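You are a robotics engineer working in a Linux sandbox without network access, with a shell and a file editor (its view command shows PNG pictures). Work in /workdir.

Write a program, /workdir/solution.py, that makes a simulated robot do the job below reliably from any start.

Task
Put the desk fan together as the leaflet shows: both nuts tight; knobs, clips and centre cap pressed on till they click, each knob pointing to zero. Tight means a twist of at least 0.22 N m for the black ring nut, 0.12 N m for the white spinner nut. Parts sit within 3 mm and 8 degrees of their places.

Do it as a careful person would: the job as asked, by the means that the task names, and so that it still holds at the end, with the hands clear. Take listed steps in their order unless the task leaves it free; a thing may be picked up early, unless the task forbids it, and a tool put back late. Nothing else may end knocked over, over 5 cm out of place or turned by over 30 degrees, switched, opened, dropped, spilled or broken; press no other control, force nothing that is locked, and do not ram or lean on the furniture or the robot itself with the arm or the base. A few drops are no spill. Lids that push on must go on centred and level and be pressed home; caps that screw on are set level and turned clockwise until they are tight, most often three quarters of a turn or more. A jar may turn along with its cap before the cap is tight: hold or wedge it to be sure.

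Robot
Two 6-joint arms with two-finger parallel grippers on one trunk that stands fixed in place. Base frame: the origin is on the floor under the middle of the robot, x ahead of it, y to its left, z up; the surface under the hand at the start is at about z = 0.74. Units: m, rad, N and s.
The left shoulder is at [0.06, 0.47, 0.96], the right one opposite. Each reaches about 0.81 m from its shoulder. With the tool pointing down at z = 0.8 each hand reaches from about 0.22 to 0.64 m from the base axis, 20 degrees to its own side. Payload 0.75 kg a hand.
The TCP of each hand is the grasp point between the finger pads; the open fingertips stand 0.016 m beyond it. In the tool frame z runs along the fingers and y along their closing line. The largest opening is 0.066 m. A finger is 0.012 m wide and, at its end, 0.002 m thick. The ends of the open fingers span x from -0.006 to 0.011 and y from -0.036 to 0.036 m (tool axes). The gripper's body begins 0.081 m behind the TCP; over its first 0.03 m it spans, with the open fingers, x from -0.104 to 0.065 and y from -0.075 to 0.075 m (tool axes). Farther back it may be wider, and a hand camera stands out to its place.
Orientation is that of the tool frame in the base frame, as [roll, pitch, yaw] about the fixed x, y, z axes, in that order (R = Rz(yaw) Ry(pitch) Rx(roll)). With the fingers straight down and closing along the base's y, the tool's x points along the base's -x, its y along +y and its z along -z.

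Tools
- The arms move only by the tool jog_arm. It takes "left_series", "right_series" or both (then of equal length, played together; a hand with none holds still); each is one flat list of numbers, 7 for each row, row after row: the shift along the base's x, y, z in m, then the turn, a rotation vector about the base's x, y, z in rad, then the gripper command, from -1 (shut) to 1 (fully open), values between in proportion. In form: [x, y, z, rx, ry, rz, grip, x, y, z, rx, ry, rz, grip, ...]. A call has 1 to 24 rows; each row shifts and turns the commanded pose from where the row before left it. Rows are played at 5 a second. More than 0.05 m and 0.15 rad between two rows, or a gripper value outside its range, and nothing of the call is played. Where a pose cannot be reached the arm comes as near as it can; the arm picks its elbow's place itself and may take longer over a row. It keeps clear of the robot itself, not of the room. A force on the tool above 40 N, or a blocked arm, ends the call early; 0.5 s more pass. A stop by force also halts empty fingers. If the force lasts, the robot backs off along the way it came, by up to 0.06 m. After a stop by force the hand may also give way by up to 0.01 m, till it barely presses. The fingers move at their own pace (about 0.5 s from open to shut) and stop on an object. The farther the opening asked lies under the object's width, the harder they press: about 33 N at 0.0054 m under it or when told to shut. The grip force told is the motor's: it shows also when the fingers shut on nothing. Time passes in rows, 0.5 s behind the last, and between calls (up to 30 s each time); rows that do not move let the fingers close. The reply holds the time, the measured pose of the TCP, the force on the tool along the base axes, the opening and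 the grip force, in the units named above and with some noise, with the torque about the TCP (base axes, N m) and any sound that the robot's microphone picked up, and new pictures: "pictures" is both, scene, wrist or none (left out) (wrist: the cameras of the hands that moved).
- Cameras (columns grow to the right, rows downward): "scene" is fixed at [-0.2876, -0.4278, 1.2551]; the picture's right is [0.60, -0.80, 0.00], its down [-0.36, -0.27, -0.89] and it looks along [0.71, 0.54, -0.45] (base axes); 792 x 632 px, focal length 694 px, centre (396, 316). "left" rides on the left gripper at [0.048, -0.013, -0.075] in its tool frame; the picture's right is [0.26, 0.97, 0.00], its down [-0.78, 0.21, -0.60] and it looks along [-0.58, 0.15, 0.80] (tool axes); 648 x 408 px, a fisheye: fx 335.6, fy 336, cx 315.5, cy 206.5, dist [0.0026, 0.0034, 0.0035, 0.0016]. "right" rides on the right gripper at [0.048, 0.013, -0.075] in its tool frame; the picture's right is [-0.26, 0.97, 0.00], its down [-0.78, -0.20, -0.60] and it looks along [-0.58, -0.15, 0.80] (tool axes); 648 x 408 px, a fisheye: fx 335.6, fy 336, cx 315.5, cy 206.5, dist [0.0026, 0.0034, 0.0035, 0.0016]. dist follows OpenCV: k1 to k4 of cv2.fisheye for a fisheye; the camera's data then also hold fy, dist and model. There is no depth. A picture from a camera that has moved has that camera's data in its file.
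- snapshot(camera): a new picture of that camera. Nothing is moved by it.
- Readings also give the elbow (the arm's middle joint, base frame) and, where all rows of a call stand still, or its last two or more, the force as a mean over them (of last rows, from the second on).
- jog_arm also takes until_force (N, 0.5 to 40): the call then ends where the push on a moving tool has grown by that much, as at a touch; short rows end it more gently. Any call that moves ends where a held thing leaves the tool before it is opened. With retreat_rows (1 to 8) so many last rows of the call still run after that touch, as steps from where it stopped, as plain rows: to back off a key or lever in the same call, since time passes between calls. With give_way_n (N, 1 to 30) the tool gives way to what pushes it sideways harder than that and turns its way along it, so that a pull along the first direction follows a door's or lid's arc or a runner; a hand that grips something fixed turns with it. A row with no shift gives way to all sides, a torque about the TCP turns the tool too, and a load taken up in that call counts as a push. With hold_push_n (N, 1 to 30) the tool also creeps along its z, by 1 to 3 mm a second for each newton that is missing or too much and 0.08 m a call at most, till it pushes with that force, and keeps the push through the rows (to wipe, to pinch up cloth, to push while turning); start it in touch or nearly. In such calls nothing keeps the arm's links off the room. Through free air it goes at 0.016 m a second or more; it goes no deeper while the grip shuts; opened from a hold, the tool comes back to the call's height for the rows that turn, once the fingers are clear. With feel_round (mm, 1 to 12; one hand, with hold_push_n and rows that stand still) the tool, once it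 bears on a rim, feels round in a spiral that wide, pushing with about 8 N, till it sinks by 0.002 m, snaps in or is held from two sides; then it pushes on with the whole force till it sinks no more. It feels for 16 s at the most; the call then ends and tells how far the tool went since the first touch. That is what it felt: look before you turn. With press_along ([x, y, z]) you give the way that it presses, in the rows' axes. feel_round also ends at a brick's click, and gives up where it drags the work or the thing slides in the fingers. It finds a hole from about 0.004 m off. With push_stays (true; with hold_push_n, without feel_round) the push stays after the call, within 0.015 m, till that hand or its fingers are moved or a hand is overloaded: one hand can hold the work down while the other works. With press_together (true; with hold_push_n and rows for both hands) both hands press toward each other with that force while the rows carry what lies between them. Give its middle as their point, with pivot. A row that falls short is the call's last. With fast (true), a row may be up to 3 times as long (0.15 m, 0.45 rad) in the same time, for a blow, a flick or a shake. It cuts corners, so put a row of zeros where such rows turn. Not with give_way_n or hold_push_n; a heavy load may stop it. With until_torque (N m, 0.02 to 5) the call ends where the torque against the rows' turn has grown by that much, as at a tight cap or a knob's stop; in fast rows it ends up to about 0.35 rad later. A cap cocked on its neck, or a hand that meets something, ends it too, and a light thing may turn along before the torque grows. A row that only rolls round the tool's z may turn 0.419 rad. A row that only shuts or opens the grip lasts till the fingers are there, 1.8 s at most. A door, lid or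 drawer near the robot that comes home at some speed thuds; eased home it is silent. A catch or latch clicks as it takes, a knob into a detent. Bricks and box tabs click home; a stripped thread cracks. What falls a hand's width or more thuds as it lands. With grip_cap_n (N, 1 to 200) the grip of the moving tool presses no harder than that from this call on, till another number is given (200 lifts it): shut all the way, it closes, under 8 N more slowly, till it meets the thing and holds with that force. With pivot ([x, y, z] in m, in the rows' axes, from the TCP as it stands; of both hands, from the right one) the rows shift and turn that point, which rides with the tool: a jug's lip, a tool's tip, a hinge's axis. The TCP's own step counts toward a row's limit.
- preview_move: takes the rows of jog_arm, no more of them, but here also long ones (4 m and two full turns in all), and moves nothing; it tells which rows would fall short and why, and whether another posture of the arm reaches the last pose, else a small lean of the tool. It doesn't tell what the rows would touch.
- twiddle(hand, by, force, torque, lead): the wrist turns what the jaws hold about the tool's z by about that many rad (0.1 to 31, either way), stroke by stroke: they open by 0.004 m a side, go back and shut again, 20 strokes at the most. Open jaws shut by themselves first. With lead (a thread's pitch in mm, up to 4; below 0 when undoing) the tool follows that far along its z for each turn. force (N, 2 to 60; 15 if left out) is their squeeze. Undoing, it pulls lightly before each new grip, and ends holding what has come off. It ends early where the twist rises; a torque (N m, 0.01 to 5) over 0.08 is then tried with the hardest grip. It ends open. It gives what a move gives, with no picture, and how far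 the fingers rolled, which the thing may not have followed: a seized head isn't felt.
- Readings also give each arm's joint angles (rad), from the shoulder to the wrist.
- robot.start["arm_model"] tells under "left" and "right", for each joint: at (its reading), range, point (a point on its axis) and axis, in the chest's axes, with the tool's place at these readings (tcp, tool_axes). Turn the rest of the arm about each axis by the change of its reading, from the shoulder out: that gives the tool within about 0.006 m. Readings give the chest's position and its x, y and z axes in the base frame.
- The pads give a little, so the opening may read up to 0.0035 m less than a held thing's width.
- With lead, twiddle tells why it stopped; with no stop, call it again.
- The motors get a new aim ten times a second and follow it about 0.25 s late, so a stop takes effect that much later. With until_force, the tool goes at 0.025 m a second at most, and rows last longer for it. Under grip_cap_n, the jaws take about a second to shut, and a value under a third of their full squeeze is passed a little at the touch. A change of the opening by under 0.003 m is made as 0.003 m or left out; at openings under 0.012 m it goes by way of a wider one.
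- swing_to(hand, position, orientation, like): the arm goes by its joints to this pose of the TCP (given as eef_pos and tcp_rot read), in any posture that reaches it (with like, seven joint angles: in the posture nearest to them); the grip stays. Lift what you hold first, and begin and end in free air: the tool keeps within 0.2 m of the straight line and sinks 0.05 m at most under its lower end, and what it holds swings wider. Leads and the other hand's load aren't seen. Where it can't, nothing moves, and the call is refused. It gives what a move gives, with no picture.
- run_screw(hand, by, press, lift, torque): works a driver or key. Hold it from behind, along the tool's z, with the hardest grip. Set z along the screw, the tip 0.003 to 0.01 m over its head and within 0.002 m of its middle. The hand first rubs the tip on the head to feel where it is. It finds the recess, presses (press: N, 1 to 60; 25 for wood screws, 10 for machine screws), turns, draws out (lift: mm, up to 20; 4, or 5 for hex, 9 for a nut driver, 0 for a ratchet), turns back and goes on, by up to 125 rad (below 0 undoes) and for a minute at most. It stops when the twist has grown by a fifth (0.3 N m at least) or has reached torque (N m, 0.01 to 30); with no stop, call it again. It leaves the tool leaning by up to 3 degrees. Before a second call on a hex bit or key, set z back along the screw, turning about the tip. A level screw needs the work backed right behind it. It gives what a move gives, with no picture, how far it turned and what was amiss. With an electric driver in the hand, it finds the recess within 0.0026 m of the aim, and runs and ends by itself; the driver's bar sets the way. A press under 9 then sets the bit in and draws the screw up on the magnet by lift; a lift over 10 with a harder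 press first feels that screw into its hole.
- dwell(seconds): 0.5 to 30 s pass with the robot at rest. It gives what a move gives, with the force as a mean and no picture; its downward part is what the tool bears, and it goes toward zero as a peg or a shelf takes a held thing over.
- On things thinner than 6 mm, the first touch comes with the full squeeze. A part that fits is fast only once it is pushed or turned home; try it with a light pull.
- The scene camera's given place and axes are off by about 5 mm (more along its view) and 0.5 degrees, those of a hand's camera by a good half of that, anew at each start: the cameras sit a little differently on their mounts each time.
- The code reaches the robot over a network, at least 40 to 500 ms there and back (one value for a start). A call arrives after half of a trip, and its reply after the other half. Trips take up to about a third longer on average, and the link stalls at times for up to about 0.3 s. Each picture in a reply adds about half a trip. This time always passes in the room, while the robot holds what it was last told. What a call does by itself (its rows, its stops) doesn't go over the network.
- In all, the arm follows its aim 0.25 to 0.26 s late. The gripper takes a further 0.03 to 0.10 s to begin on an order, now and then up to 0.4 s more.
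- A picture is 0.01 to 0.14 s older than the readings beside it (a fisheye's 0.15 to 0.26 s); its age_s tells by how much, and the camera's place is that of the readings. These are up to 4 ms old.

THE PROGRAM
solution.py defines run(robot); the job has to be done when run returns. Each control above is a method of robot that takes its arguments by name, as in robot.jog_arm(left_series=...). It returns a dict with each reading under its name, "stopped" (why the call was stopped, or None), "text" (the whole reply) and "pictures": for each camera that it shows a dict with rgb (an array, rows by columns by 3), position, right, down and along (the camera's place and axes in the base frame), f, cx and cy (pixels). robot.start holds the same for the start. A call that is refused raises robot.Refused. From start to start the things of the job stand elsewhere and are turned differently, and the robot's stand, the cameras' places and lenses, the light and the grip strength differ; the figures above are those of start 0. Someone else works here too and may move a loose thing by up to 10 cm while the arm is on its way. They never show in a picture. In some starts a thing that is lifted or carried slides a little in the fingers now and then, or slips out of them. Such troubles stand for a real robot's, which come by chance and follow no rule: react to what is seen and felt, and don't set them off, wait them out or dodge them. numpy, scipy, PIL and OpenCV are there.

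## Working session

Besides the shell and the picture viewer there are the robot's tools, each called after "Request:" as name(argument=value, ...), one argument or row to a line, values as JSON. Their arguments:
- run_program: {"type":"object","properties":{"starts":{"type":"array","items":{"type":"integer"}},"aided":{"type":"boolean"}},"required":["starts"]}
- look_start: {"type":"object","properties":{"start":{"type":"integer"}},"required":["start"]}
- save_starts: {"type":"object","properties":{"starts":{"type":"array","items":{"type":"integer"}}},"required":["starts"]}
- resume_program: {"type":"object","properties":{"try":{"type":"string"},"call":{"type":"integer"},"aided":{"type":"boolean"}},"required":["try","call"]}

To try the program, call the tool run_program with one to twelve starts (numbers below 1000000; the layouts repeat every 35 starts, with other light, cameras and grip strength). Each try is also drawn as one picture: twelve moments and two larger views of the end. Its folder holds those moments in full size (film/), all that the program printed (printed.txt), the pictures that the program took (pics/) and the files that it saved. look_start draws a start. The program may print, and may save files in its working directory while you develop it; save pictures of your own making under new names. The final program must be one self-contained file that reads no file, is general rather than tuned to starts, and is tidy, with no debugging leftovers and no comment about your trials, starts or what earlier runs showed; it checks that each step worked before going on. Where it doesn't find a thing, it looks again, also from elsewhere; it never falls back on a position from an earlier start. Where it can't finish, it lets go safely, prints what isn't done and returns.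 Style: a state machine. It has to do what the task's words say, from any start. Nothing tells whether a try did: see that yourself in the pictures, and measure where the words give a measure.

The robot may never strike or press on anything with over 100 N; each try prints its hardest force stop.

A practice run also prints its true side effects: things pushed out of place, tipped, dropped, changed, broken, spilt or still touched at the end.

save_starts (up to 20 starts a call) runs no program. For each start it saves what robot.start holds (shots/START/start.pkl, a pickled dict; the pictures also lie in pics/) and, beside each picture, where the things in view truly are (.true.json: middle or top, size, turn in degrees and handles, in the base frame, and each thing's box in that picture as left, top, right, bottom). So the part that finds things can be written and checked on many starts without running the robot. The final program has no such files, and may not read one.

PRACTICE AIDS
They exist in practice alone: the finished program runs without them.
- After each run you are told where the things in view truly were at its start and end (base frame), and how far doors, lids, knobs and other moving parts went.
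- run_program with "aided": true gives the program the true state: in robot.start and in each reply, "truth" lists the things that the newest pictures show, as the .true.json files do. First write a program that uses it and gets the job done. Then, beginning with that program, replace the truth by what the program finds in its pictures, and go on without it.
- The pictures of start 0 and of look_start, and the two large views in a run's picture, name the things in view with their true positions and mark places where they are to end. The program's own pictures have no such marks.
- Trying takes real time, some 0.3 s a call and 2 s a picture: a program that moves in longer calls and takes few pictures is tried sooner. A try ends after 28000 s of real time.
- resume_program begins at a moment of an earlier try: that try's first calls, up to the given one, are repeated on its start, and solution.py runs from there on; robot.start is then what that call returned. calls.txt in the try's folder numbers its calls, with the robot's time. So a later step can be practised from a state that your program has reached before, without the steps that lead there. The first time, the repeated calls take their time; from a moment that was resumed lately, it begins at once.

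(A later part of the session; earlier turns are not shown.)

```bash
cd /workdir; ls; wc -l src/*.py dev/*.py; cat src/a_geometry.py src/b_shapes.py
```

```text
dev
pics
runs
shots
solution.py
src
start0
view
   101 src/a_geometry.py
   190 src/b_shapes.py
   178 src/c_view.py
    58 src/d_fingers.py
   138 src/e_parts.py
   280 src/f_arm.py
   273 src/g_finding.py
   304 src/h_room.py
    39 dev/ba0.py
    27 dev/ba1.py
    24 dev/ba2.py
    85 dev/base.py
    16 dev/cam.py
    30 dev/data.py
    49 dev/g_finger.py
    45 dev/g_finger0.py
    49 dev/g_parts.py
    23 dev/g_prop.py
    16 dev/g_prop2.py
    48 dev/g_small.py
    12 dev/g_small0.py
    26 dev/g_stand.py
    25 dev/g_stand2.py
    31 dev/g_stand3.py
    51 dev/geo.py
    16 dev/id1.py
    17 dev/id2.py
    23 dev/kin.py
    18 dev/lay.py
    18 dev/off.py
    31 dev/off2.py
    18 dev/plot.py
    22 dev/show.py
    24 dev/stiff.py
    16 dev/sv.py
    40 dev/t_cal.py
    12 dev/t_crop.py
    16 dev/t_find.py
    11 dev/t_map.py
    25 dev/t_plan.py
     8 dev/t_scene.py
    14 dev/trace.py
   129 dev/xp.py
    13 dev/zoom.py
  2589 total
import copy
import math

import cv2
import numpy as np
from scipy.optimize import least_squares
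from scipy.spatial import ConvexHull
from scipy.spatial.transform import Rotation

cv2.setNumThreads(1)

# ----------------------------------------------------------------------------------------------
# Rigid motions.  A pose is a 4 x 4 matrix; lengths are in metres, angles in radians.
# ----------------------------------------------------------------------------------------------

MM = 1e-3
DEG = math.pi / 180
UP = np.array([0.0, 0.0, 1.0])
norm = np.linalg.norm


def unit(v):
    return np.asarray(v, float) / max(norm(v), 1e-12)


def wrap(angle, period=2 * math.pi):
    return (angle + period / 2) % period - period / 2


def heading(v):
    return math.atan2(v[1], v[0])


def along(angle):
    return np.array([math.cos(angle), math.sin(angle), 0.0])


def turn(rotvec):
    return cv2.Rodrigues(np.array(rotvec, float))[0]


def turn_of(rotation):
    return Rotation.from_matrix(rotation).as_rotvec()


def rot_y(angle):
    c, s = math.cos(angle), math.sin(angle)
    return np.array([[c, 0, s], [0, 1, 0], [-s, 0, c]])


def rot_z(angle):
    c, s = math.cos(angle), math.sin(angle)
    return np.array([[c, -s, 0], [s, c, 0], [0, 0, 1]])


def turn_between(a, b):
    """The shortest turn that takes direction a to direction b."""
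    axis = np.cross(a, b)
    return turn(unit(axis) * math.atan2(norm(axis), np.dot(a, b)))


def angle_between(a, b):
    return math.atan2(norm(np.cross(a, b)), np.dot(a, b))


def pose(position=(0, 0, 0), rotation=None):
    result = np.eye(4)
    result[:3, 3] = position
    if rotation is not None:
        result[:3, :3] = rotation
    return result


def inverse(p):
    return pose(-p[:3, :3].T @ p[:3, 3], p[:3, :3].T)


def apply(p, points):
    return np.asarray(points, float) @ p[:3, :3].T + p[:3, 3]


def nudged(p, step):
    """The pose shifted by step[:3] and turned about its own origin by step[3:]."""
    return pose(p[:3, 3] + step[:3], turn(step[3:]) @ p[:3, :3])


def difference(p, q):
    """The step that nudges q to p."""
    return np.r_[p[:3, 3] - q[:3, 3], turn_of(p[:3, :3] @ q[:3, :3].T)]


def raised(p, height):
    return pose(height * UP) @ p


def tilt_of(p):
    return math.acos(np.clip(p[2, 2], -1, 1))


def yaw_of(p):
    return math.atan2(p[1, 0] - p[0, 1], p[0, 0] + p[1, 1])
from a_geometry import *  # BUILD-DROP

# ----------------------------------------------------------------------------------------------
# Shapes: a body is a list of solids, each a rounded rectangle drawn out along its own z.
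# ----------------------------------------------------------------------------------------------

# What lies on the inner side of an edge.  ANY marks a crease, where either side may be lighter.
ANY, LIGHT, DARK, TEAL, WARM = range(5)


def rounded_outline(a, b, radius, count):
    """Points and outward normals, evenly spread round a rounded rectangle of half sides a, b."""
    core = np.array([a - radius, b - radius])
    arc = radius * math.pi / 2
    lengths = np.array([2 * core[1], arc, 2 * core[0], arc] * 2)
    ends = np.r_[0, np.cumsum(lengths)]
    way = (np.arange(count) + 0.5) / count * ends[-1]
    angle = np.interp(way, ends, np.repeat(np.arange(5), 2)[:9] * math.pi / 2)
    corners = core * [[1, -1], [1, 1], [1, 1], [-1, 1], [-1, 1], [-1, -1], [-1, -1], [1, -1], [1, -1]]
    normals = np.c_[np.cos(angle), np.sin(angle)]
    centres = np.c_[np.interp(way, ends, corners[:, 0]), np.interp(way, ends, corners[:, 1])]
    return centres + radius * normals, normals


def lifted(flat, z):
    return np.c_[flat, np.full(len(flat), z)]


class Solid:
    """Sizes are given in millimetres.  `shows` names the edges that can be seen in a picture:
    t top outline, c its near part (a crease), b bottom outline, s sides, h top of the hole.
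    One that is not solid is a painted mark."""

    def __init__(self, outline, z, look=LIGHT, shows="tcbs", at=None, hole=None, pitch=2.5,
                 solid=True):
        self.outline = np.resize(np.array(outline, float), 3) * MM
        self.hole = None if hole is None else np.resize(np.array(hole, float), 3) * MM
        self.z = np.array(z, float) * MM
        self.look, self.shows, self.solid = look, shows, solid
        self.at = np.eye(4) if at is None else at
        self.to_local = inverse(self.at)
        a, b, radius = self.outline
        count = 4 * max(3, round((4 * (a + b) - 1.72 * radius) / (4 * pitch * MM)))
        self.rim = rounded_outline(a, b, radius, count)
        self.bore = None if hole is None else rounded_outline(*self.hole, count)
        steps = max(2, round((z[1] - z[0]) / pitch))
        self.heights = np.interp((np.arange(steps) + 0.5) / steps, [0, 1], self.z)

    def edges(self, eye):
        """Points, tangents, outward directions, looks and visibility of the edges seen from eye."""
        eye = apply(self.to_local, eye)
        flat, normal = self.rim
        near = np.einsum("ij,ij->i", eye[:2] - flat, normal) > 0
        tangent = lifted(normal[:, ::-1] * [-1, 1], 0)
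        rows = []
        for z, sense, name in ((self.z[1], 1, "t"), (self.z[0], -1, "b")):
            if name in self.shows:
                face_seen = (eye[2] - z) * sense > 0
                crease = near & face_seen & self.solid
                seen = (near & self.solid | face_seen) & (~crease | ("c" in self.shows))
                rows.append((lifted(flat, z), tangent, lifted(normal, sense),
                             np.where(crease, ANY, self.look), seen))
        if "s" in self.shows:
            for side in (1, -1):
                foot, outward = self.contour(eye, side)
                count = len(self.heights)
                rows.append((np.c_[np.tile(foot, (count, 1)), self.heights], np.tile(UP, (count, 1)),
                             np.tile(np.r_[outward, 0], (count, 1)), np.full(count, self.look),
                             np.ones(count, bool)))
        if "h" in self.shows:
            flat, normal = self.bore
            far = np.einsum("ij,ij->i", eye[:2] - flat, normal) < 0
            rows.append((lifted(flat, self.z[1]), lifted(normal[:, ::-1] * [-1, 1], 0), lifted(-normal, 1),
                         np.full(len(flat), ANY), (~far | ("c" in self.shows)) & (eye[2] > self.z[1])))
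        points, tangents, outward, looks, seen = (np.concatenate(column) for column in zip(*rows))
        rotation = self.at[:3, :3].T
        return apply(self.at, points), tangents @ rotation, outward @ rotation, looks, seen

    def contour(self, eye, side):
        """Where a ray from the eye grazes the side wall, and the wall's normal there."""
        radius = self.outline[2]
        corners = (self.outline[:2] - radius) * np.array([[1, 1], [1, -1], [-1, 1], [-1, -1]])
        offset = corners - eye[:2]
        ahead = heading(-eye)
        grazing = (side * wrap(np.arctan2(offset[:, 1], offset[:, 0]) - ahead)
                   + np.arcsin(np.minimum(1, radius / np.maximum(norm(offset, axis=1), 1e-9))))
        best = np.argmax(grazing)
        outward = along(ahead + side * (grazing[best] + math.pi / 2))[:2]
        return corners[best] + radius * outward, outward

    def hides(self, points, eye, margin):
        """Which points lie behind this solid, grown by the margin, as seen from the eye."""
        points, eye = apply(self.to_local, points), apply(self.to_local, eye)
        ray = eye - points
        rise = np.where(np.abs(ray[:, 2]) < 1e-9, 1e-9, ray[:, 2])
        low, high = (self.z[0] - margin - points[:, 2]) / rise, (self.z[1] + margin - points[:, 2]) / rise
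        enter, leave = np.maximum(np.minimum(low, high), 0), np.minimum(np.maximum(low, high), 1)
        first = points[:, :2] + ray[:, :2] * enter[:, None]
        last = points[:, :2] + ray[:, :2] * leave[:, None]
        core, radius = self.outline[:2] - self.outline[2], self.outline[2] + margin
        hit = enter < leave
        across = ray[:, 1::-1] * [1, -1]
        for axis in (across, -across, first - np.clip(first, -core, core), last - np.clip(last, -core, core)):
            nearest = np.minimum((first * axis).sum(1), (last * axis).sum(1))
            hit &= nearest <= np.abs(axis) @ core + max(radius, 1e-5) * norm(axis, axis=1)
        if self.hole is not None:
            core, radius = self.hole[:2] - self.hole[2], max(self.hole[2] - margin, 1e-5)
            hit &= np.maximum(norm(first - np.clip(first, -core, core), axis=1),
                              norm(last - np.clip(last, -core, core), axis=1)) > radius
        return hit

    def skin(self, step):
        """Points spread over the solid's surface."""
        a, b, radius = self.outline
        depth = min(a, b) if self.hole is None else a - self.hole[0]
        rings = [(0.0, z) for z in np.linspace(*self.z, 2 + int(np.ptp(self.z) / step))]
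        rings += [(inset, self.z[1]) for inset in np.arange(depth - 0.1 * MM, step / 2, -2 * step)]
        return apply(self.at, np.concatenate([
            lifted(rounded_outline(a - inset, b - inset, max(radius - inset, 0), 4 + int(3.5 * (a + b - 2 * inset) / step))[0], z)
            for inset, z in rings]))


class Wire:
    """A straight edge from one point to another, in millimetres, that hides nothing."""

    solid, shows, at = False, "edge", np.eye(4)

    def __init__(self, first, last, outward, look, count):
        first, last = np.array(first, float) * MM, np.array(last, float) * MM
        shares = (np.arange(count) + 0.7) / (count + 0.4)
        self.rows = (first + shares[:, None] * (last - first), np.tile(unit(last - first), (count, 1)),
                     np.tile(np.array(outward, float), (count, 1)), np.full(count, look), np.ones(count, bool))

    def edges(self, eye):
        points, tangents, outward, looks, seen = self.rows
        rotation = self.at[:3, :3].T
        return apply(self.at, points), tangents @ rotation, outward @ rotation, looks, seen


class Body:
    def __init__(self, solids):
        self.solids = list(solids)

    def __add__(self, other):
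        return Body(self.solids + other.solids)

    def moved(self, where):
        solids = [copy.copy(solid) for solid in self.solids]
        for solid in solids:
            solid.at = where @ solid.at
            solid.to_local = inverse(solid.at)
        return Body(solids)

    def all_edges(self, eye):
        rows = [solid.edges(eye) for solid in self.solids if solid.shows]
        return [np.concatenate(column) for column in zip(*rows)]

    def hides(self, points, eye, margin):
        hidden = np.zeros(len(points), bool)
        for solid in self.solids:
            if solid.solid:
                hidden |= solid.hides(points, eye, margin)
        return hidden

    def edges(self, eye):
        """The edges in sight from the eye: points, tangents, outward directions and looks."""
        *columns, seen = self.all_edges(eye)
        seen[seen] = ~self.hides(columns[0][seen], eye, -0.2 * MM)
        return [column[seen] for column in columns]


class Hull:
    """The convex hull of some points."""

    def __init__(self, points):
        self.planes = np.unique(np.round(ConvexHull(points).equations, 5), axis=0)
        self.bounds = np.min(points, 0) - 20 * MM, np.max(points, 0) + 20 * MM

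    def distance(self, points):
        """About how far the nearest of these points lies from it, up to two centimetres."""
        near = points[((points > self.bounds[0]) & (points < self.bounds[1])).all(1)]
        return (near @ self.planes[:, :3].T + self.planes[:, 3]).max(1).min(initial=20 * MM)


def placed(x=0.0, y=0.0, z=0.0, rotation=None):
    return pose(np.array([x, y, z], float) * MM, rotation)


def round_about(degrees):
    return pose(rotation=rot_z(degrees * DEG))
```

```bash
cd /workdir; cat src/c_view.py src/d_fingers.py
```

```text
from b_shapes import *  # BUILD-DROP

# ----------------------------------------------------------------------------------------------
# Pictures, and the fitting of bodies to their edges.
# ----------------------------------------------------------------------------------------------


class View:
    """One picture with its lens.  Points are given in the camera's frame (right, down, along)."""

    def __init__(self, picture):
        self.smooth = cv2.GaussianBlur(np.asarray(picture["rgb"], np.uint16) * 256, (0, 0), 0.7)
        self.height, self.width = self.smooth.shape[:2]
        axes = np.c_[picture["right"], picture["down"], picture["along"]]
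        self.pose = pose(picture["position"], Rotation.from_matrix(axes).as_matrix())
        self.fisheye = picture.get("model") == "fisheye"
        self.focal = np.array([picture["f"], picture.get("fy", picture["f"])], float)
        self.centre = np.array([picture["cx"], picture["cy"]], float) - (0 if self.fisheye else 0.5)
        self.bend = np.r_[np.asarray(picture.get("dist", np.zeros(4)), float)[3::-1], 1]
        self.free = np.ones((self.height, self.width), bool)

    def project(self, points):
        points = np.asarray(points, float)
        if not self.fisheye:
            return points[..., :2] / np.maximum(points[..., 2:], 1e-6) * self.focal + self.centre
        aside = np.hypot(points[..., :1], points[..., 1:2]) + 1e-12
        angle = np.arctan2(aside, points[..., 2:])
        return points[..., :2] * (angle * np.polyval(self.bend, angle ** 2) / aside) * self.focal + self.centre

    def rays(self, pixels):
        flat = (np.asarray(pixels, float) - self.centre) / self.focal
        bent = np.hypot(flat[..., :1], flat[..., 1:]) + 1e-12
        angle = bent if self.fisheye else np.arctan(bent)
        for _ in range(5 if self.fisheye else 0):
            angle = bent / np.polyval(self.bend, angle ** 2)
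        return np.concatenate([flat / bent * np.sin(angle), np.cos(angle)], axis=-1)

    def sees(self, pixels, border=3):
        """Which pixels lie in the picture and are not covered by the hand."""
        column, row = np.round(np.nan_to_num(pixels)).astype(int).T
        inside = (column >= border) & (column < self.width - border) & (row >= border) & (row < self.height - border)
        return inside & self.free[np.clip(row, 0, self.height - 1), np.clip(column, 0, self.width - 1)]

    def colours(self, pixels):
        pixels = np.asarray(pixels, np.float32)
        grid = pixels.reshape(-1, 1, 2) if pixels.ndim < 3 else pixels.reshape(len(pixels), -1, 2)
        found = cv2.remap(self.smooth, grid, None, cv2.INTER_LINEAR, borderMode=cv2.BORDER_REPLICATE)
        return found.reshape(pixels.shape[:-1] + (3,)) / np.float32(256)


# For each look, the mix of log colours that falls where an edge is crossed from the inside.
FALLING = np.array([[0, 0, 0], [0.2, 0.3, 0.5], [-0.4, -0.4, -0.2], [-1, 0.5, 0.5], [1, 0, -1]], np.float32)


def edge_strength(inner, outer, looks):
    """How strongly the colours on the two sides speak of an edge with that look."""
    mean = (inner + outer).sum(-1) / 6
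    strength = norm(inner - outer, axis=-1) / np.sqrt(mean + 12)
    fall = np.einsum("n...c,nc->n...", np.log((inner + 12) / (outer + 12)), FALLING[looks])
    plain = (looks == ANY).reshape((-1,) + (1,) * (fall.ndim - 1))
    return np.where(plain | (fall > 0), strength, 0)


class Outline:
    """The edges of a body as they should lie in a picture.  `blockers` are (body, pose) pairs."""

    def __init__(self, view, body, where, blockers=()):
        points, tangents, outward, looks = body.edges(inverse(where)[:3, 3])
        points = apply(where, points)
        seen = view.sees(view.project(points))
        for other, other_where in blockers:
            back = inverse(other_where)
            seen[seen] = ~other.hides(apply(back, points[seen]), back[:3, 3], 1.0 * MM)
        self.points, self.looks = points[seen], looks[seen]
        self.pixels = view.project(self.points)
        self.slopes = np.stack([view.project(self.points + 1e-5 * axis) - self.pixels for axis in np.eye(3)], 2) / 1e-5
        tangents, outward = (np.einsum("nij,nj->ni", self.slopes, v[seen] @ where[:3, :3].T) for v in (tangents, outward))
        normals = tangents[:, ::-1] * [1, -1] / np.maximum(norm(tangents, axis=1), 1e-9)[:, None]
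        self.normals = normals * np.where((normals * outward).sum(1) < 0, -1, 1)[:, None]

    def __len__(self):
        return len(self.points)

    def profiles(self, view, reach, step=0.5):
        """Offsets along the normals, in pixels, and the edge strength at each."""
        span = round(1 / step)
        offsets = np.arange(-round(reach / step) - span, round(reach / step) + span + 1) * step
        colours = view.colours(self.pixels[:, None] + offsets[:, None] * self.normals[:, None])
        return offsets[span:-span], edge_strength(colours[:, :-2 * span], colours[:, 2 * span:], self.looks)

    def match(self, view, spread):
        """For each point, how far off the likeliest edge lies along its normal, and how sure that is."""
        offsets, strength = self.profiles(view, 2.5 * spread + 1)
        before, middle, after = strength[:, :-2], strength[:, 1:-1], strength[:, 2:]
        sure = np.where((middle > before) & (middle >= after), middle ** 2 / (middle ** 2 + 1.5), 0)
        best = np.argmax(sure * np.exp(-0.5 * (offsets[1:-1] / (1.5 * spread)) ** 2), axis=1)
        pick = np.arange(len(self)), best
        curve = np.minimum(before[pick] - 2 * middle[pick] + after[pick], -1e-6)
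        shift = np.clip(0.5 * (before[pick] - after[pick]) / curve, -1, 1)
        return offsets[1:-1][best] + shift * (offsets[1] - offsets[0]), sure[pick]

    def jacobian(self, origin):
        """How the points move along their normals for a step of the body in the camera's frame."""
        by_shift = np.einsum("ni,nij->nj", self.normals, self.slopes)
        return np.c_[by_shift, np.cross(self.points - origin, by_shift)]


class Fit:
    """A pose in the camera's frame, its covariance, and the share of the edges that bear it out."""

    def __init__(self, where, covariance=None, support=0.0, count=0):
        self.where, self.covariance, self.support, self.count = where, covariance, support, count


def spread_of(shift, twist, axes=None):
    """Covariance of a pose from standard deviations along the given axes."""
    frame = np.kron(np.eye(2), np.eye(3) if axes is None else axes)
    return frame @ np.diag(np.r_[np.resize(shift, 3), np.resize(twist, 3)] ** 2) @ frame.T


def fit_edges(view, body, where, expected, covariance, blockers=(), spreads=(4, 3, 2, 1.5, 1, 0.8, 0.8)):
    """Draw the body's pose onto the picture's edges, held by what is expected of it."""
    prior = np.linalg.inv(covariance)
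    fit = Fit(where, covariance)
    for spread in spreads:
        outline = Outline(view, body, where, blockers)
        if len(outline) < 8:
            return Fit(where, covariance)
        offsets, sure = outline.match(view, spread)
        jacobian = outline.jacobian(where[:3, 3])
        wanted = difference(expected, where)
        step = np.zeros(6)
        for _ in range(4):
            misses = offsets - jacobian @ step
            weights = sure / (1 + (misses / spread) ** 2) ** 2 / max(spread, 1.0) ** 2
            information = jacobian.T @ (jacobian * weights[:, None]) + prior
            step = np.linalg.solve(information, jacobian.T @ (weights * offsets) + prior @ wanted)
        where = nudged(where, step)
        support = float(np.mean(sure * np.exp(-0.5 * (offsets - jacobian @ step) ** 2)))
        fit = Fit(where, np.linalg.inv(information), support, len(outline))
    return fit


def slide(view, body, where, reach, blockers=()):
    """Search the picture round a pose for the best match of the body's outline, by turning the
    camera.  Returns the score and the pose."""
    outline = Outline(view, body, where, blockers)
    if len(outline) < 8:
        return 0.0, where
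    chosen = np.unique(np.linspace(0, len(outline) - 1, 160).astype(int))
    stride = max(1.5, reach / 12)
    line = np.arange(-math.ceil(reach / stride), math.ceil(reach / stride) + 1) * stride
    shifts = np.stack(np.meshgrid(line, line), -1).reshape(-1, 2)
    pixels = outline.pixels[chosen, None] + shifts
    across = outline.normals[chosen, None] * (0.6 + 0.6 * stride)
    strength = edge_strength(view.colours(pixels - across), view.colours(pixels + across), outline.looks[chosen])
    scores = (strength ** 2 / (strength ** 2 + 6)).mean(0)
    best = np.argmax(scores)
    middle = outline.pixels.mean(0)
    swing = turn_between(view.rays(middle), view.rays(middle + shifts[best]))
    return float(scores[best]), pose(rotation=swing) @ where


def sight(view, body, guesses, shift, twist, reach=0.0, blockers=(), tries=3):
    """The best fit near any of the guessed poses, all in the base frame.  Shift and twist say how
    far it may be from its guess, and the reach how far round each guess the picture is searched."""
    back = inverse(view.pose)
    blockers = [(other, back @ where) for other, where in blockers]
    covariance = spread_of(shift, twist, back[:3, :3])
    starts = [(0.0, back @ guess, back @ guess) for guess in guesses]
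    if reach:
        pixels = reach * view.focal[0] / norm(starts[0][1][:3, 3])
        starts = [(*slide(view, body, guess, pixels, blockers), guess) for _, _, guess in starts]
        starts = sorted(starts, key=lambda start: -start[0])[:tries]
    fits = [fit_edges(view, body, start, guess, covariance, blockers) for _, start, guess in starts]
    best = max(fits, key=lambda fit: fit.support)
    best.pose = view.pose @ best.where
    return best
from c_view import *  # BUILD-DROP

# ----------------------------------------------------------------------------------------------
# The fingers as the hand's camera sees them.  Millimetres in the tool frame; y counts outward
# from the pad.
# ----------------------------------------------------------------------------------------------

FULL_GAP = 0.066
TIP_X = 2.5
TIP_Z = 16.0
FINGER_HULLS = (
    [(4.8, -0.1, 16), (-4.8, -0.1, 16), (4.8, 2.2, 16), (-4.8, 2.2, 16),
     (17, 4.5, -40), (16.3, 26.2, -40), (-25, 5.5, -40), (-25, 26, -40)],
    [(x, y, z) for y in (5.5, 26) for x, z in ((17, -38), (21, -40.5), (23.5, -46), (23.5, -52), (21.5, -57), (17, -61),
                                               (17, -80), (-29, -80), (-29, -52), (-25, -40))],
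)


def finger_points(points, side, gap):
    return (np.array(points, float) + [TIP_X, gap / MM / 2, 0]) * [1, side, 1]


def open_fingers(gap):
    """The outlines of both fingers near their tips."""
    wires = []
    for side in (1, -1):
        near, far, outer, outer_root, far_root = finger_points(
            [(4.82, -0.09, TIP_Z), (-4.82, -0.09, TIP_Z), (4.82, 2.16, TIP_Z), (14.18, 21.86, -30), (-17.8, 3.53, -20)],
            side, gap)
        wires += [Wire(outer, outer_root, (0, side, 0.3), DARK, 30), Wire(far, far_root, (-1, 0, 0), DARK, 30),
                  Wire(far, near, (0, 0, 1), DARK, 10)]
    return Body(wires)


def mask_fingers(view, mount, gap):
    """Mark the pixels that the fingers cover."""
    covered = np.zeros(view.free.shape, np.uint8)
    shares = np.linspace(0, 1, 7)[:, None, None, None]
    for side in (1, -1):
        for hull in FINGER_HULLS:
            corners = apply(inverse(mount), finger_points(hull, side, gap) * MM)
            pixels = view.project(corners[:, None] * shares + corners * (1 - shares)).reshape(-1, 2)
            cv2.fillConvexPoly(covered, cv2.convexHull(np.round(pixels).astype(np.int32)), 1)
    view.free = cv2.dilate(covered, np.ones((5, 5), np.uint8)) == 0


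def fit_mount(view, given, gap):
    """The camera's true place on the hand, from the open fingers in its picture."""
    expected = inverse(given)
    covariance = spread_of((3 * MM, 3 * MM, 6 * MM), 0.3 * DEG)
    lever = np.eye(6)
    lever[:3, 3:] = np.cross(np.eye(3), expected[:3, 3]).T
    covariance = lever @ covariance @ lever.T
    starts = [nudged(expected, np.array([0, down, depth, 0, 0, 0]) * MM) for down in (-2, 2) for depth in (-6, 0, 6)]
    fits = [fit_edges(view, open_fingers(gap), start, expected, covariance, spreads=(10, 8, 6, 4, 3, 2, 1, 0.7, 0.7))
            for start in starts]
    best = max(fits, key=lambda fit: fit.support)
    return inverse(best.where), best.support
```

```bash
cd /workdir; cat src/e_parts.py src/f_arm.py
```

```text
from d_fingers import *  # BUILD-DROP

# ----------------------------------------------------------------------------------------------
# The parts of the fan.  Each has its origin in the middle of its underside and z along its axis;
# the stand's origin is under the motor's axis, with the knobs toward -y.
# ----------------------------------------------------------------------------------------------

TAB_RADIUS = 84.3
TAB_ANGLES = (45, 135, 225, 315)
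KNOB_X, KNOB_Y = 32.0, -66.0


def stand_body():
    solids = [Solid((62.1, 72.1, 22.5), (0, 20.8), shows="tc", at=placed(0, -22), pitch=4),
              Solid((62, 72, 22.4), (1, 18), ANY, "b", placed(0, -22), pitch=8),
              Solid(26.9, (45.9, 87.8)),
              Solid((12.6, 12.6, 0.3), (87.8, 93.1), ANY, "tc"),
              Solid(9.9, (93.1, 106.4), ANY, "tc"),
              Solid(2.8, (106.4, 144), ANY, "ts")]
    for side in (-1, 1):
        solids += [Solid(2.85, (22, 30.5), ANY, "s", placed(side * KNOB_X, KNOB_Y), pitch=1.5),
                   Solid((3.2, 9.9, 0.5), (22, 71.3), ANY, "tcs", placed(side * 31.3, 0), pitch=4),
                   Solid(7.55, (34.6, 39.1), TEAL, "tbs", placed(0, 0, 62.5, rot_y(side * 90 * DEG)))]
        for vent in (rot_z(angle * DEG) for angle in range(0, 360, 20)):
            solids.append(Wire(vent @ (27, side * 1.2, 54), vent @ (27, side * 1.2, 72), vent @ (0, side, 0), DARK, 4))
    return Body(solids)


def white_guard_body():
    solids = [Solid(76.6, (26, 36.3), shows="tcbsh", hole=71.9, pitch=4),
              Solid(27.2, (0, 5.2), shows="tch", hole=(13.2, 13.2, 0.2))]
    for tab in map(round_about, TAB_ANGLES):
        solids += [Solid((9.4, 7, 2), (32, 36.5), shows="t", at=tab @ placed(82.3)),
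                   Solid(2.4, (36.5, 48.9), ANY, "ts", tab @ placed(TAB_RADIUS))]
    return Body(solids)


def teal_guard_body():
    solids = [Solid(76.5, (0, 6), TEAL, "bs", hole=72.5, pitch=4),
              Solid(21.7, (30, 33.2), TEAL, "t"),
              Solid(9.8, (33.2, 43.5), ANY, "tc")]
    for tab in map(round_about, TAB_ANGLES):
        solids += [Solid((9.4, 6.9, 2), (0, 4.7), TEAL, "tb", tab @ placed(82.3)),
                   Solid(3.8, (0, 4.7), ANY, "hc", tab @ placed(TAB_RADIUS), hole=2.8, solid=False)]
    return Body(solids)


def propeller_body():
    blade = np.array([(16.1, -13.6, 3.5), (25.9, -25.4, 2.8), (35.8, -33.4, 2.8), (44.2, -33.5, 3.8),
                      (52.9, -28.6, 5.2), (62.0, -11.5, 8.3), (62.8, 6.1, 10.9), (56.7, 22.2, 13.5),
                      (49.1, 30.4, 14.9), (41.0, 32.5, 16.0), (30.9, 28.3, 16.6), (17.2, 13.9, 15.8)])
    solids = [Solid(15.1, (0, 20), ANY, "tch", hole=3.0, pitch=1.5)]
    for angle in (0, 120, 240):
        corners = blade @ rot_z(angle * DEG).T
        solids += [Wire(a, b, np.cross(b - a, UP), WARM, 4) for a, b in zip(corners, corners[1:])]
    return Body(solids)


def knob_body(look):
    return Body([Solid(13.1, (0, 13.7), look, "tbs", pitch=1.5),
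                 Solid((1.2, 5.1, 0.1), (15.9, 16), LIGHT, "t", placed(0, 5.9), pitch=0.8, solid=False)])


def lid_body(radius, height, *marks):
    return Body([Solid(radius, (0, height), ANY, "t", pitch=1.5),
                 Solid(radius, (0, height - 1), ANY, "bs", pitch=1.5), *marks])


def hoops(*rings):
    """Thin rings, as (radius, height) pairs, that stand in for a guard's wires."""
    return [Solid(radius, (z - 1, z), hole=radius - 1) for radius, z in rings]


class Kind:
    """A sort of part.  Sizes are given in millimetres.
    tint: the mixes of log colours in which it stands out from what lies round it
    period: the turn in degrees after which it looks the same, 0 if it is round
    hold: the width between the pads, the height of their middle, and of the fingertips"""

    def __init__(self, name, body, radius, height, tint, hold, period=0, bulk=()):
        self.name, self.body, self.tint, self.period = name, body, np.atleast_2d(np.asarray(tint, np.float32)), period
        self.radius, self.height = radius * MM, height * MM
        self.small = radius < 30
        self.width, self.hold_z, self.tips_z = np.array(hold) * MM
        solids = [solid for solid in body.solids if solid.solid] + list(bulk)
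        self.skin = np.concatenate([solid.skin(5 * MM) for solid in solids]
                                   + [solid.rows[0] for solid in body.solids if isinstance(solid, Wire)])
        self.hull = Hull(self.skin)
        self.opening = min(self.width + 14 * MM, FULL_GAP)
        self.release = min(self.width + 10 * MM, FULL_GAP)
        self.hover = max(35 * MM, self.height - self.tips_z + 15 * MM)


BLACK, WHITE, BRIGHT = (-0.4, -0.4, -0.4), (0, 0.6, 2.4), 3 * np.eye(3, dtype=np.float32)
STAND = Kind("stand", stand_body(), 104, 144, BRIGHT, (53.8, 82, 73), 360)
SPEED_KNOB = Kind("speed knob", knob_body(DARK), 13.1, 16, BLACK, (26.2, 10, 5), 360)
TIMER_KNOB = Kind("timer knob", knob_body(WARM), 13.1, 16, (1, -1, 0), (26.2, 10, 5), 360)
WHITE_GUARD = Kind("white guard", white_guard_body(), 92, 49, BRIGHT, (4.7, 32, 28.3), 90,
                   hoops((50, 5), (62, 10), (71, 20)))
RING_NUT = Kind("ring nut", Body([Solid(20.1, (0, 9.8), DARK, "tbsh", hole=11.1, pitch=1.5)]),
                20.1, 10, BLACK, (39.5, 5.5, 2))
SPACER = Kind("spacer", Body([Solid(8.05, (0, 8.3), WARM, "tcbsh", hole=3.0, pitch=1)]),
              8.05, 8.3, (-0.3, 1.5, -1.2), (16.1, 5, 2.2))
PROPELLER = Kind("propeller", propeller_body(), 63, 20, [(1, -1, 0), (0.5, 0, -0.5)], (30.2, 17, 13.8), 120)
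SPINNER_NUT = Kind("spinner nut", lid_body(12.1, 13.5), 12.1, 14.5, WHITE, (24.2, 8, 4))
TEAL_GUARD = Kind("teal guard", teal_guard_body(), 92, 44, (-2, 1, 1), (19.6, 39, 35.3), 90,
                  hoops((76, 14), (70, 22), (60, 28), (45, 32), (33, 33)))
CLIP = Kind("clip", Body([Solid(6.35, (0, 11.4), DARK, "tbs", pitch=1)]), 6.35, 12.6, BLACK, (12.7, 8.5, 4.5))
CAP = Kind("centre cap", lid_body(19.1, 12.7, Solid(13.95, (13.9, 14), DARK, "t", pitch=2, solid=False),
                                  Solid(12.15, (13.9, 14), LIGHT, "t", pitch=2, solid=False)),
           19.1, 14, WHITE, (38.2, 8, 4))
KNOBS, NUTS, GUARDS = (SPEED_KNOB, TIMER_KNOB), (RING_NUT, SPINNER_NUT), (WHITE_GUARD, TEAL_GUARD)


class Thing:
    """One part and where it lies."""

    def __init__(self, kind, where):
        self.kind, self.pose = kind, where

    @property
    def middle(self):
        return apply(self.pose, UP * self.kind.height / 2)

    @property
    def upright(self):
        return tilt_of(self.pose) < 7 * DEG

    @property
    def skin(self):
        return apply(self.pose, self.kind.skin)

    def covers(self, place):
        """Whether the place lies within its outline or right at it, seen from above."""
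        if self.kind is STAND:
            return bool(np.all(np.abs(apply(inverse(self.pose), [*place[:2], 0])[:2] / MM - (0, -22)) < (62, 72)))
        radius = {PROPELLER: 20 * MM, WHITE_GUARD: 70 * MM, TEAL_GUARD: 76 * MM}.get(self.kind, self.kind.radius + 4 * MM)
        return norm(self.middle[:2] - place[:2]) < radius
from e_parts import *  # BUILD-DROP

# ----------------------------------------------------------------------------------------------
# One arm: its linkage, what its readings miss, and moves that allow for the joints' friction.
# Joints: waist, shoulder, elbow, forearm roll, wrist pitch, wrist twist.
# ----------------------------------------------------------------------------------------------

UPPER_ARM, ELBOW_STEP, FOREARM, HAND_LENGTH = 0.3, 0.05955, 0.3, 0.2
ELBOW_REACH, ELBOW_LEAD = math.hypot(UPPER_ARM, ELBOW_STEP), math.atan2(ELBOW_STEP, UPPER_ARM)
JOINT_RANGE = np.array([(-2.6, -1.2, ELBOW_LEAD + 0.24, -2.0, 0.3, -2.95), (2.6, 1.15, 2.75, 2.0, 2.1, 2.95)])
DOWN = np.diag([-1.0, 1.0, -1.0])
WRIST_DROOP = 0.007
USUAL_ERRORS = np.r_[np.zeros(8), 4 * MM]
JOINT_STIFFNESS = np.array([57.0, 240.0, 220.0, 30.0, 37.0, 10.0])
SHOULDER, TWIST = np.eye(6)[[1, 5]]


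class Setback(Exception):
    """A step did not go as planned."""


def turns_about(axis, angles):
    first, second = (axis + 1) % 3, (axis + 2) % 3
    result = np.zeros(np.shape(angles) + (3, 3))
    result[..., axis, axis] = 1
    result[..., first, first] = result[..., second, second] = np.cos(angles)
    result[..., second, first], result[..., first, second] = np.sin(angles), -np.sin(angles)
    return result


def linkage(shoulder, joints):
    """The tool's poses and the elbow's places for joint angles."""
    q = np.moveaxis(np.asarray(joints, float), -1, 0)
    upper = turns_about(2, q[0]) @ turns_about(1, q[1])
    lower = upper @ turns_about(1, q[2])
    elbow = shoulder + upper @ np.array([ELBOW_STEP, 0, UPPER_ARM])
    tool = np.zeros(q[0].shape + (4, 4))
    tool[..., :3, :3] = lower @ turns_about(2, q[3]) @ turns_about(1, q[4]) @ turns_about(2, q[5])
    tool[..., :3, 3] = elbow + lower[..., 2] * FOREARM + tool[..., :3, 2] * HAND_LENGTH
    tool[..., 3, 3] = 1
    return tool, elbow


def joint_angles(shoulder, tool):
    """The joint angles for the tool's poses; the elbow comes out straight beyond the reach."""
    x, y, z = np.moveaxis(tool[..., :3, 3] - tool[..., :3, 2] * HAND_LENGTH - shoulder, -1, 0)
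    square = x ** 2 + y ** 2 + z ** 2
    bend = np.arccos(np.clip((square - ELBOW_REACH ** 2 - FOREARM ** 2) / (2 * ELBOW_REACH * FOREARM), -1, 1))
    waist = np.arctan2(y, x)
    slope = np.arctan2(np.hypot(x, y), z) - np.arctan2(FOREARM * np.sin(bend), ELBOW_REACH + FOREARM * np.cos(bend))
    wrist = np.swapaxes(turns_about(2, waist) @ turns_about(1, slope + bend), -1, -2) @ tool[..., :3, :3]
    return np.stack([waist, slope - ELBOW_LEAD, bend + ELBOW_LEAD, np.arctan2(wrist[..., 1, 2], wrist[..., 0, 2]),
                     np.arccos(np.clip(wrist[..., 2, 2], -1, 1)), np.arctan2(wrist[..., 2, 1], -wrist[..., 2, 0])], -1)


def wrist_droop(joints):
    """How far the hand's weight turns the wrist beyond its readings."""
    slope, roll, pitch = joints[..., 1] + joints[..., 2], joints[..., 3], joints[..., 4]
    droop = np.zeros(np.shape(joints))
    droop[..., 3] = -np.sin(slope) * np.sin(pitch) * np.sin(roll)
    droop[..., 4] = np.sin(slope) * np.cos(pitch) * np.cos(roll) + np.cos(slope) * np.sin(pitch)
    return droop * WRIST_DROOP


def friction_lag(joints):
    """How far each joint's command stands from it after a move toward lesser and greater angles."""
    forearm = FOREARM * math.sin(joints[1] + joints[2])
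    reach = ELBOW_REACH * math.sin(joints[1] + ELBOW_LEAD) + forearm
    sag = np.array([0, -39 * reach, -34 * forearm, 0, 0, 0])
    band = np.array([2, max(35 * reach - 2.5, 4), 7, 3, 3.2, 2.4])
    return (sag - band) * 1e-3, (sag + band) * 1e-3


def hand_turn(yaw, lean):
    """Fingers down, the camera looking toward the yaw, and the tips swung that way by the lean."""
    return turns_about(2, yaw) @ turns_about(1, -np.asarray(lean)) @ DOWN


def straight(first, last, count):
    step = difference(last, first)
    return np.array([nudged(first, step * (k + 1) / count) for k in range(count)])


class Link:
    """The robot, with its latest readings and a count of the clicks that it has heard."""

    def __init__(self, robot):
        self.robot, self.latest = robot, robot.start
        self.clicks = 0

    def call(self, control, **arguments):
        try:
            reply = getattr(self.robot, control)(**arguments)
        except self.robot.Refused as refusal:
            raise Setback(f"{control} was refused: {refusal}")
        if "left_eef_pos" in reply:
            self.latest = reply
        self.clicks += sum(line.startswith("heard") and ("snap" in line or "click" in line) for line in reply["text"].splitlines())
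        return reply


class Arm:
    def __init__(self, link, name):
        self.link, self.name = link, name
        self.side = 1 if name == "left" else -1
        start = link.robot.start
        self.shoulder = np.array(start["arm_model"][name]["point"][1]) + np.round(start["chest position"], 3)
        self.errors = USUAL_ERRORS
        self.mount = inverse(self.read_pose()) @ View(start["pictures"][name]).pose
        self.aim = joint_angles(self.shoulder, pose(self.reading("eef_pos") + 7 * MM * UP, DOWN))
        self.opening = FULL_GAP

    def reading(self, name):
        return np.array(self.link.latest[f"{self.name}_{name}"], float)

    def read_pose(self):
        return pose(self.reading("eef_pos"), Rotation.from_euler("xyz", self.reading("tcp_rot")).as_matrix())

    @property
    def joints(self):
        return joint_angles(self.shoulder, self.read_pose())

    @property
    def gap(self):
        return float(self.reading("finger_gap"))

    @property
    def grip_command(self):
        return float(np.clip(2 * self.opening / FULL_GAP - 1, -1, 1))

    @property
    def tool(self):
        return self.tool_at(self.joints)

    def tool_at(self, joints, errors=None):
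        """Where the tool truly is at these readings."""
        errors = self.errors if errors is None else errors
        return linkage(self.shoulder + errors[6:], joints + errors[:6] + wrist_droop(joints))[0]

    def joints_for(self, tool):
        joints = joint_angles(self.shoulder + self.errors[6:], tool)
        joints = joints - self.errors[:6] - wrist_droop(joints)
        joints[..., 5] = wrap(joints[..., 5])
        return joints

    def slack(self, joints):
        """How far the joints are from their nearest limit."""
        return np.minimum(joints - JOINT_RANGE[0], JOINT_RANGE[1] - joints).min(-1)

    def rows_to(self, aims, pace):
        """Rows that take the command through these joint angles, at most `pace` metres each."""
        rows, here = [], self.aim
        for aim in aims:
            for count in range(1, 200):
                tools = linkage(self.shoulder, np.linspace(here, aim, count + 1))[0]
                steps = np.array([difference(b, a) for a, b in zip(tools, tools[1:])])
                if norm(steps[:, :3], axis=1).max() <= pace and norm(steps[:, 3:], axis=1).max() <= 0.145:
                    break
            rows += [[*map(float, step), self.grip_command] for step in steps]
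            here = aim
        return rows

    def send(self, rows, **options):
        """Play rows.  A stop that was not asked for is a setback."""
        reply = self.link.call("jog_arm", **{f"{self.name}_series": np.ravel(rows).tolist()}, **options)
        if reply["stopped"]:
            self.aim = self.joints
            if not {"until_torque", "feel_round"} & set(options):
                raise Setback(reply["stopped"])
        return reply

    def play(self, aims, pace=0.04, rest=0, look=False, **options):
        """Send the command through joint angles, then rest for so many rows."""
        rows = self.rows_to(list(aims) + [aims[-1]] * rest, pace)
        batches = np.array_split(rows, math.ceil(len(rows) / 24))
        for number, batch in enumerate(batches, 1):
            pictures = {"pictures": "wrist"} if look and number == len(batches) else {}
            reply = self.send(batch, **pictures, **options)
            if reply["stopped"]:
                return reply
        self.aim = np.array(aims[-1])
        return reply

    def lead(self, path):
        """Commands that bring the joints along a path although friction holds each one back, and
        the way that each joint goes last."""
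        aims, here, ahead, ways = [], self.joints, self.aim - self.joints, np.zeros(6)
        for joints in path:
            moving = np.abs(joints - here) > 1.2e-3
            ways = np.where(moving, np.sign(joints - here), ways)
            if not aims:
                aims.append(here + np.choose(ways.astype(int) + 1, np.insert(friction_lag(here), 1, ahead, 0)))
            here = np.where(moving, joints, here)
            aims.append(here + np.choose(ways.astype(int) + 1, np.insert(friction_lag(here), 1, ahead, 0)))
        return aims, ways

    def follow(self, path, free=True, **options):
        """Go along a path of joint angles.  Where the hand comes to rest in free air, that tells
        where its command truly stands."""
        aims, ways = self.lead(path)
        reply = self.play(aims, **options)
        if free and options.get("rest"):
            low, high = friction_lag(self.joints)
            ahead = self.aim - self.joints
            self.aim += 0.5 * (np.choose(ways.astype(int) + 1, [low, np.clip(ahead, low, high), high]) - ahead)
        return reply

    def line(self, first, last):
        """Joint angles along a straight move of the tool."""
        step = difference(last, first)
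        count = math.ceil(max(norm(step[:3]) / 0.03, norm(step[3:]) / 0.13, 1))
        return list(self.joints_for(straight(first, last, count)))

    def move(self, target, **options):
        return self.follow(self.line(self.tool, target), **options)

    def rates(self, joints, held):
        """How a frame that rides with the tool moves with each joint."""
        here = self.tool_at(joints) @ held
        return np.array([difference(tool @ held, here) for tool in self.tool_at(joints + 1e-6 * np.eye(6))]).T / 1e-6

    def settle(self, target, held=np.eye(4), tolerance=0.5 * MM, height=1.2 * MM, lever=0.02):
        """Bring a frame that rides with the tool onto the target.  The wrist does the fine part,
        which leaves the friction of the big joints undisturbed."""
        for _ in range(7):
            miss = difference(target, self.tool @ held)
            if norm(miss[:2]) > 3.5 * MM or abs(miss[2]) > height or norm(miss[3:]) > 1.5 * DEG:
                self.move(target @ inverse(held), rest=1, pace=0.012)
            elif math.hypot(*miss[:2], miss[5] * lever) > tolerance:
                step = np.linalg.solve(self.rates(self.joints, held)[[0, 1, 5], 3:], miss[[0, 1, 5]])
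                self.follow([self.joints + np.r_[0, 0, 0, step]], rest=1)
            else:
                break

    def relax(self, **options):
        """Take the command back to where the hand is, so that it presses on nothing."""
        return self.play([self.joints + np.mean(friction_lag(self.joints), 0)], pace=0.01, **options)

    def bear(self, held, force, rest=2, **options):
        """Push straight down with the held frame, with this force beyond the shoulder's friction."""
        joints = self.joints
        low, high = friction_lag(joints)
        load = self.rates(joints, held)[2] * -force / JOINT_STIFFNESS
        return self.play([joints + np.where(SHOULDER * force > 0, high, (low + high) / 2) + load], pace=0.005, rest=rest,
                         **options)

    def feel(self, held, push=4, width=3):
        """Feel round for the hole.  The command creeps meanwhile; the load tells where to."""
        reply = self.play([self.aim], rest=1, hold_push_n=push, feel_round=width, press_along=[0, 0, -1])
        if not reply["stopped"]:
            load = self.rates(self.joints, held)[:3].T @ -self.reading("contact_force") / JOINT_STIFFNESS
            self.aim = self.joints + np.mean(friction_lag(self.joints), 0) + load
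        return reply

    def roll(self, angle, rest=1, **options):
        """Turn the last joint alone."""
        count = math.ceil(abs(angle) / 0.4)
        step = linkage(self.shoulder, self.aim)[0][:3, 2] * angle / max(count, 1)
        rows = [[0, 0, 0, *step, self.grip_command]] * count + [[0] * 6 + [self.grip_command]] * rest
        reply = self.send(rows, **options)
        if not reply["stopped"]:
            self.aim = self.aim + TWIST * angle
        return reply

    def grip(self, opening, rest=2, **options):
        self.opening = opening
        return self.play([self.aim], rest=rest, **options)

    def view(self, reply):
        view = View(reply["pictures"][self.name])
        view.arm, view.joints, view.gap = self, self.joints, self.gap
        return self.locate(view)

    def locate(self, view):
        view.pose = self.tool_at(view.joints) @ self.mount
        mask_fingers(view, self.mount, view.gap)
        return view

    def look(self):
        return self.view(self.link.call("snapshot", camera=self.name))
```

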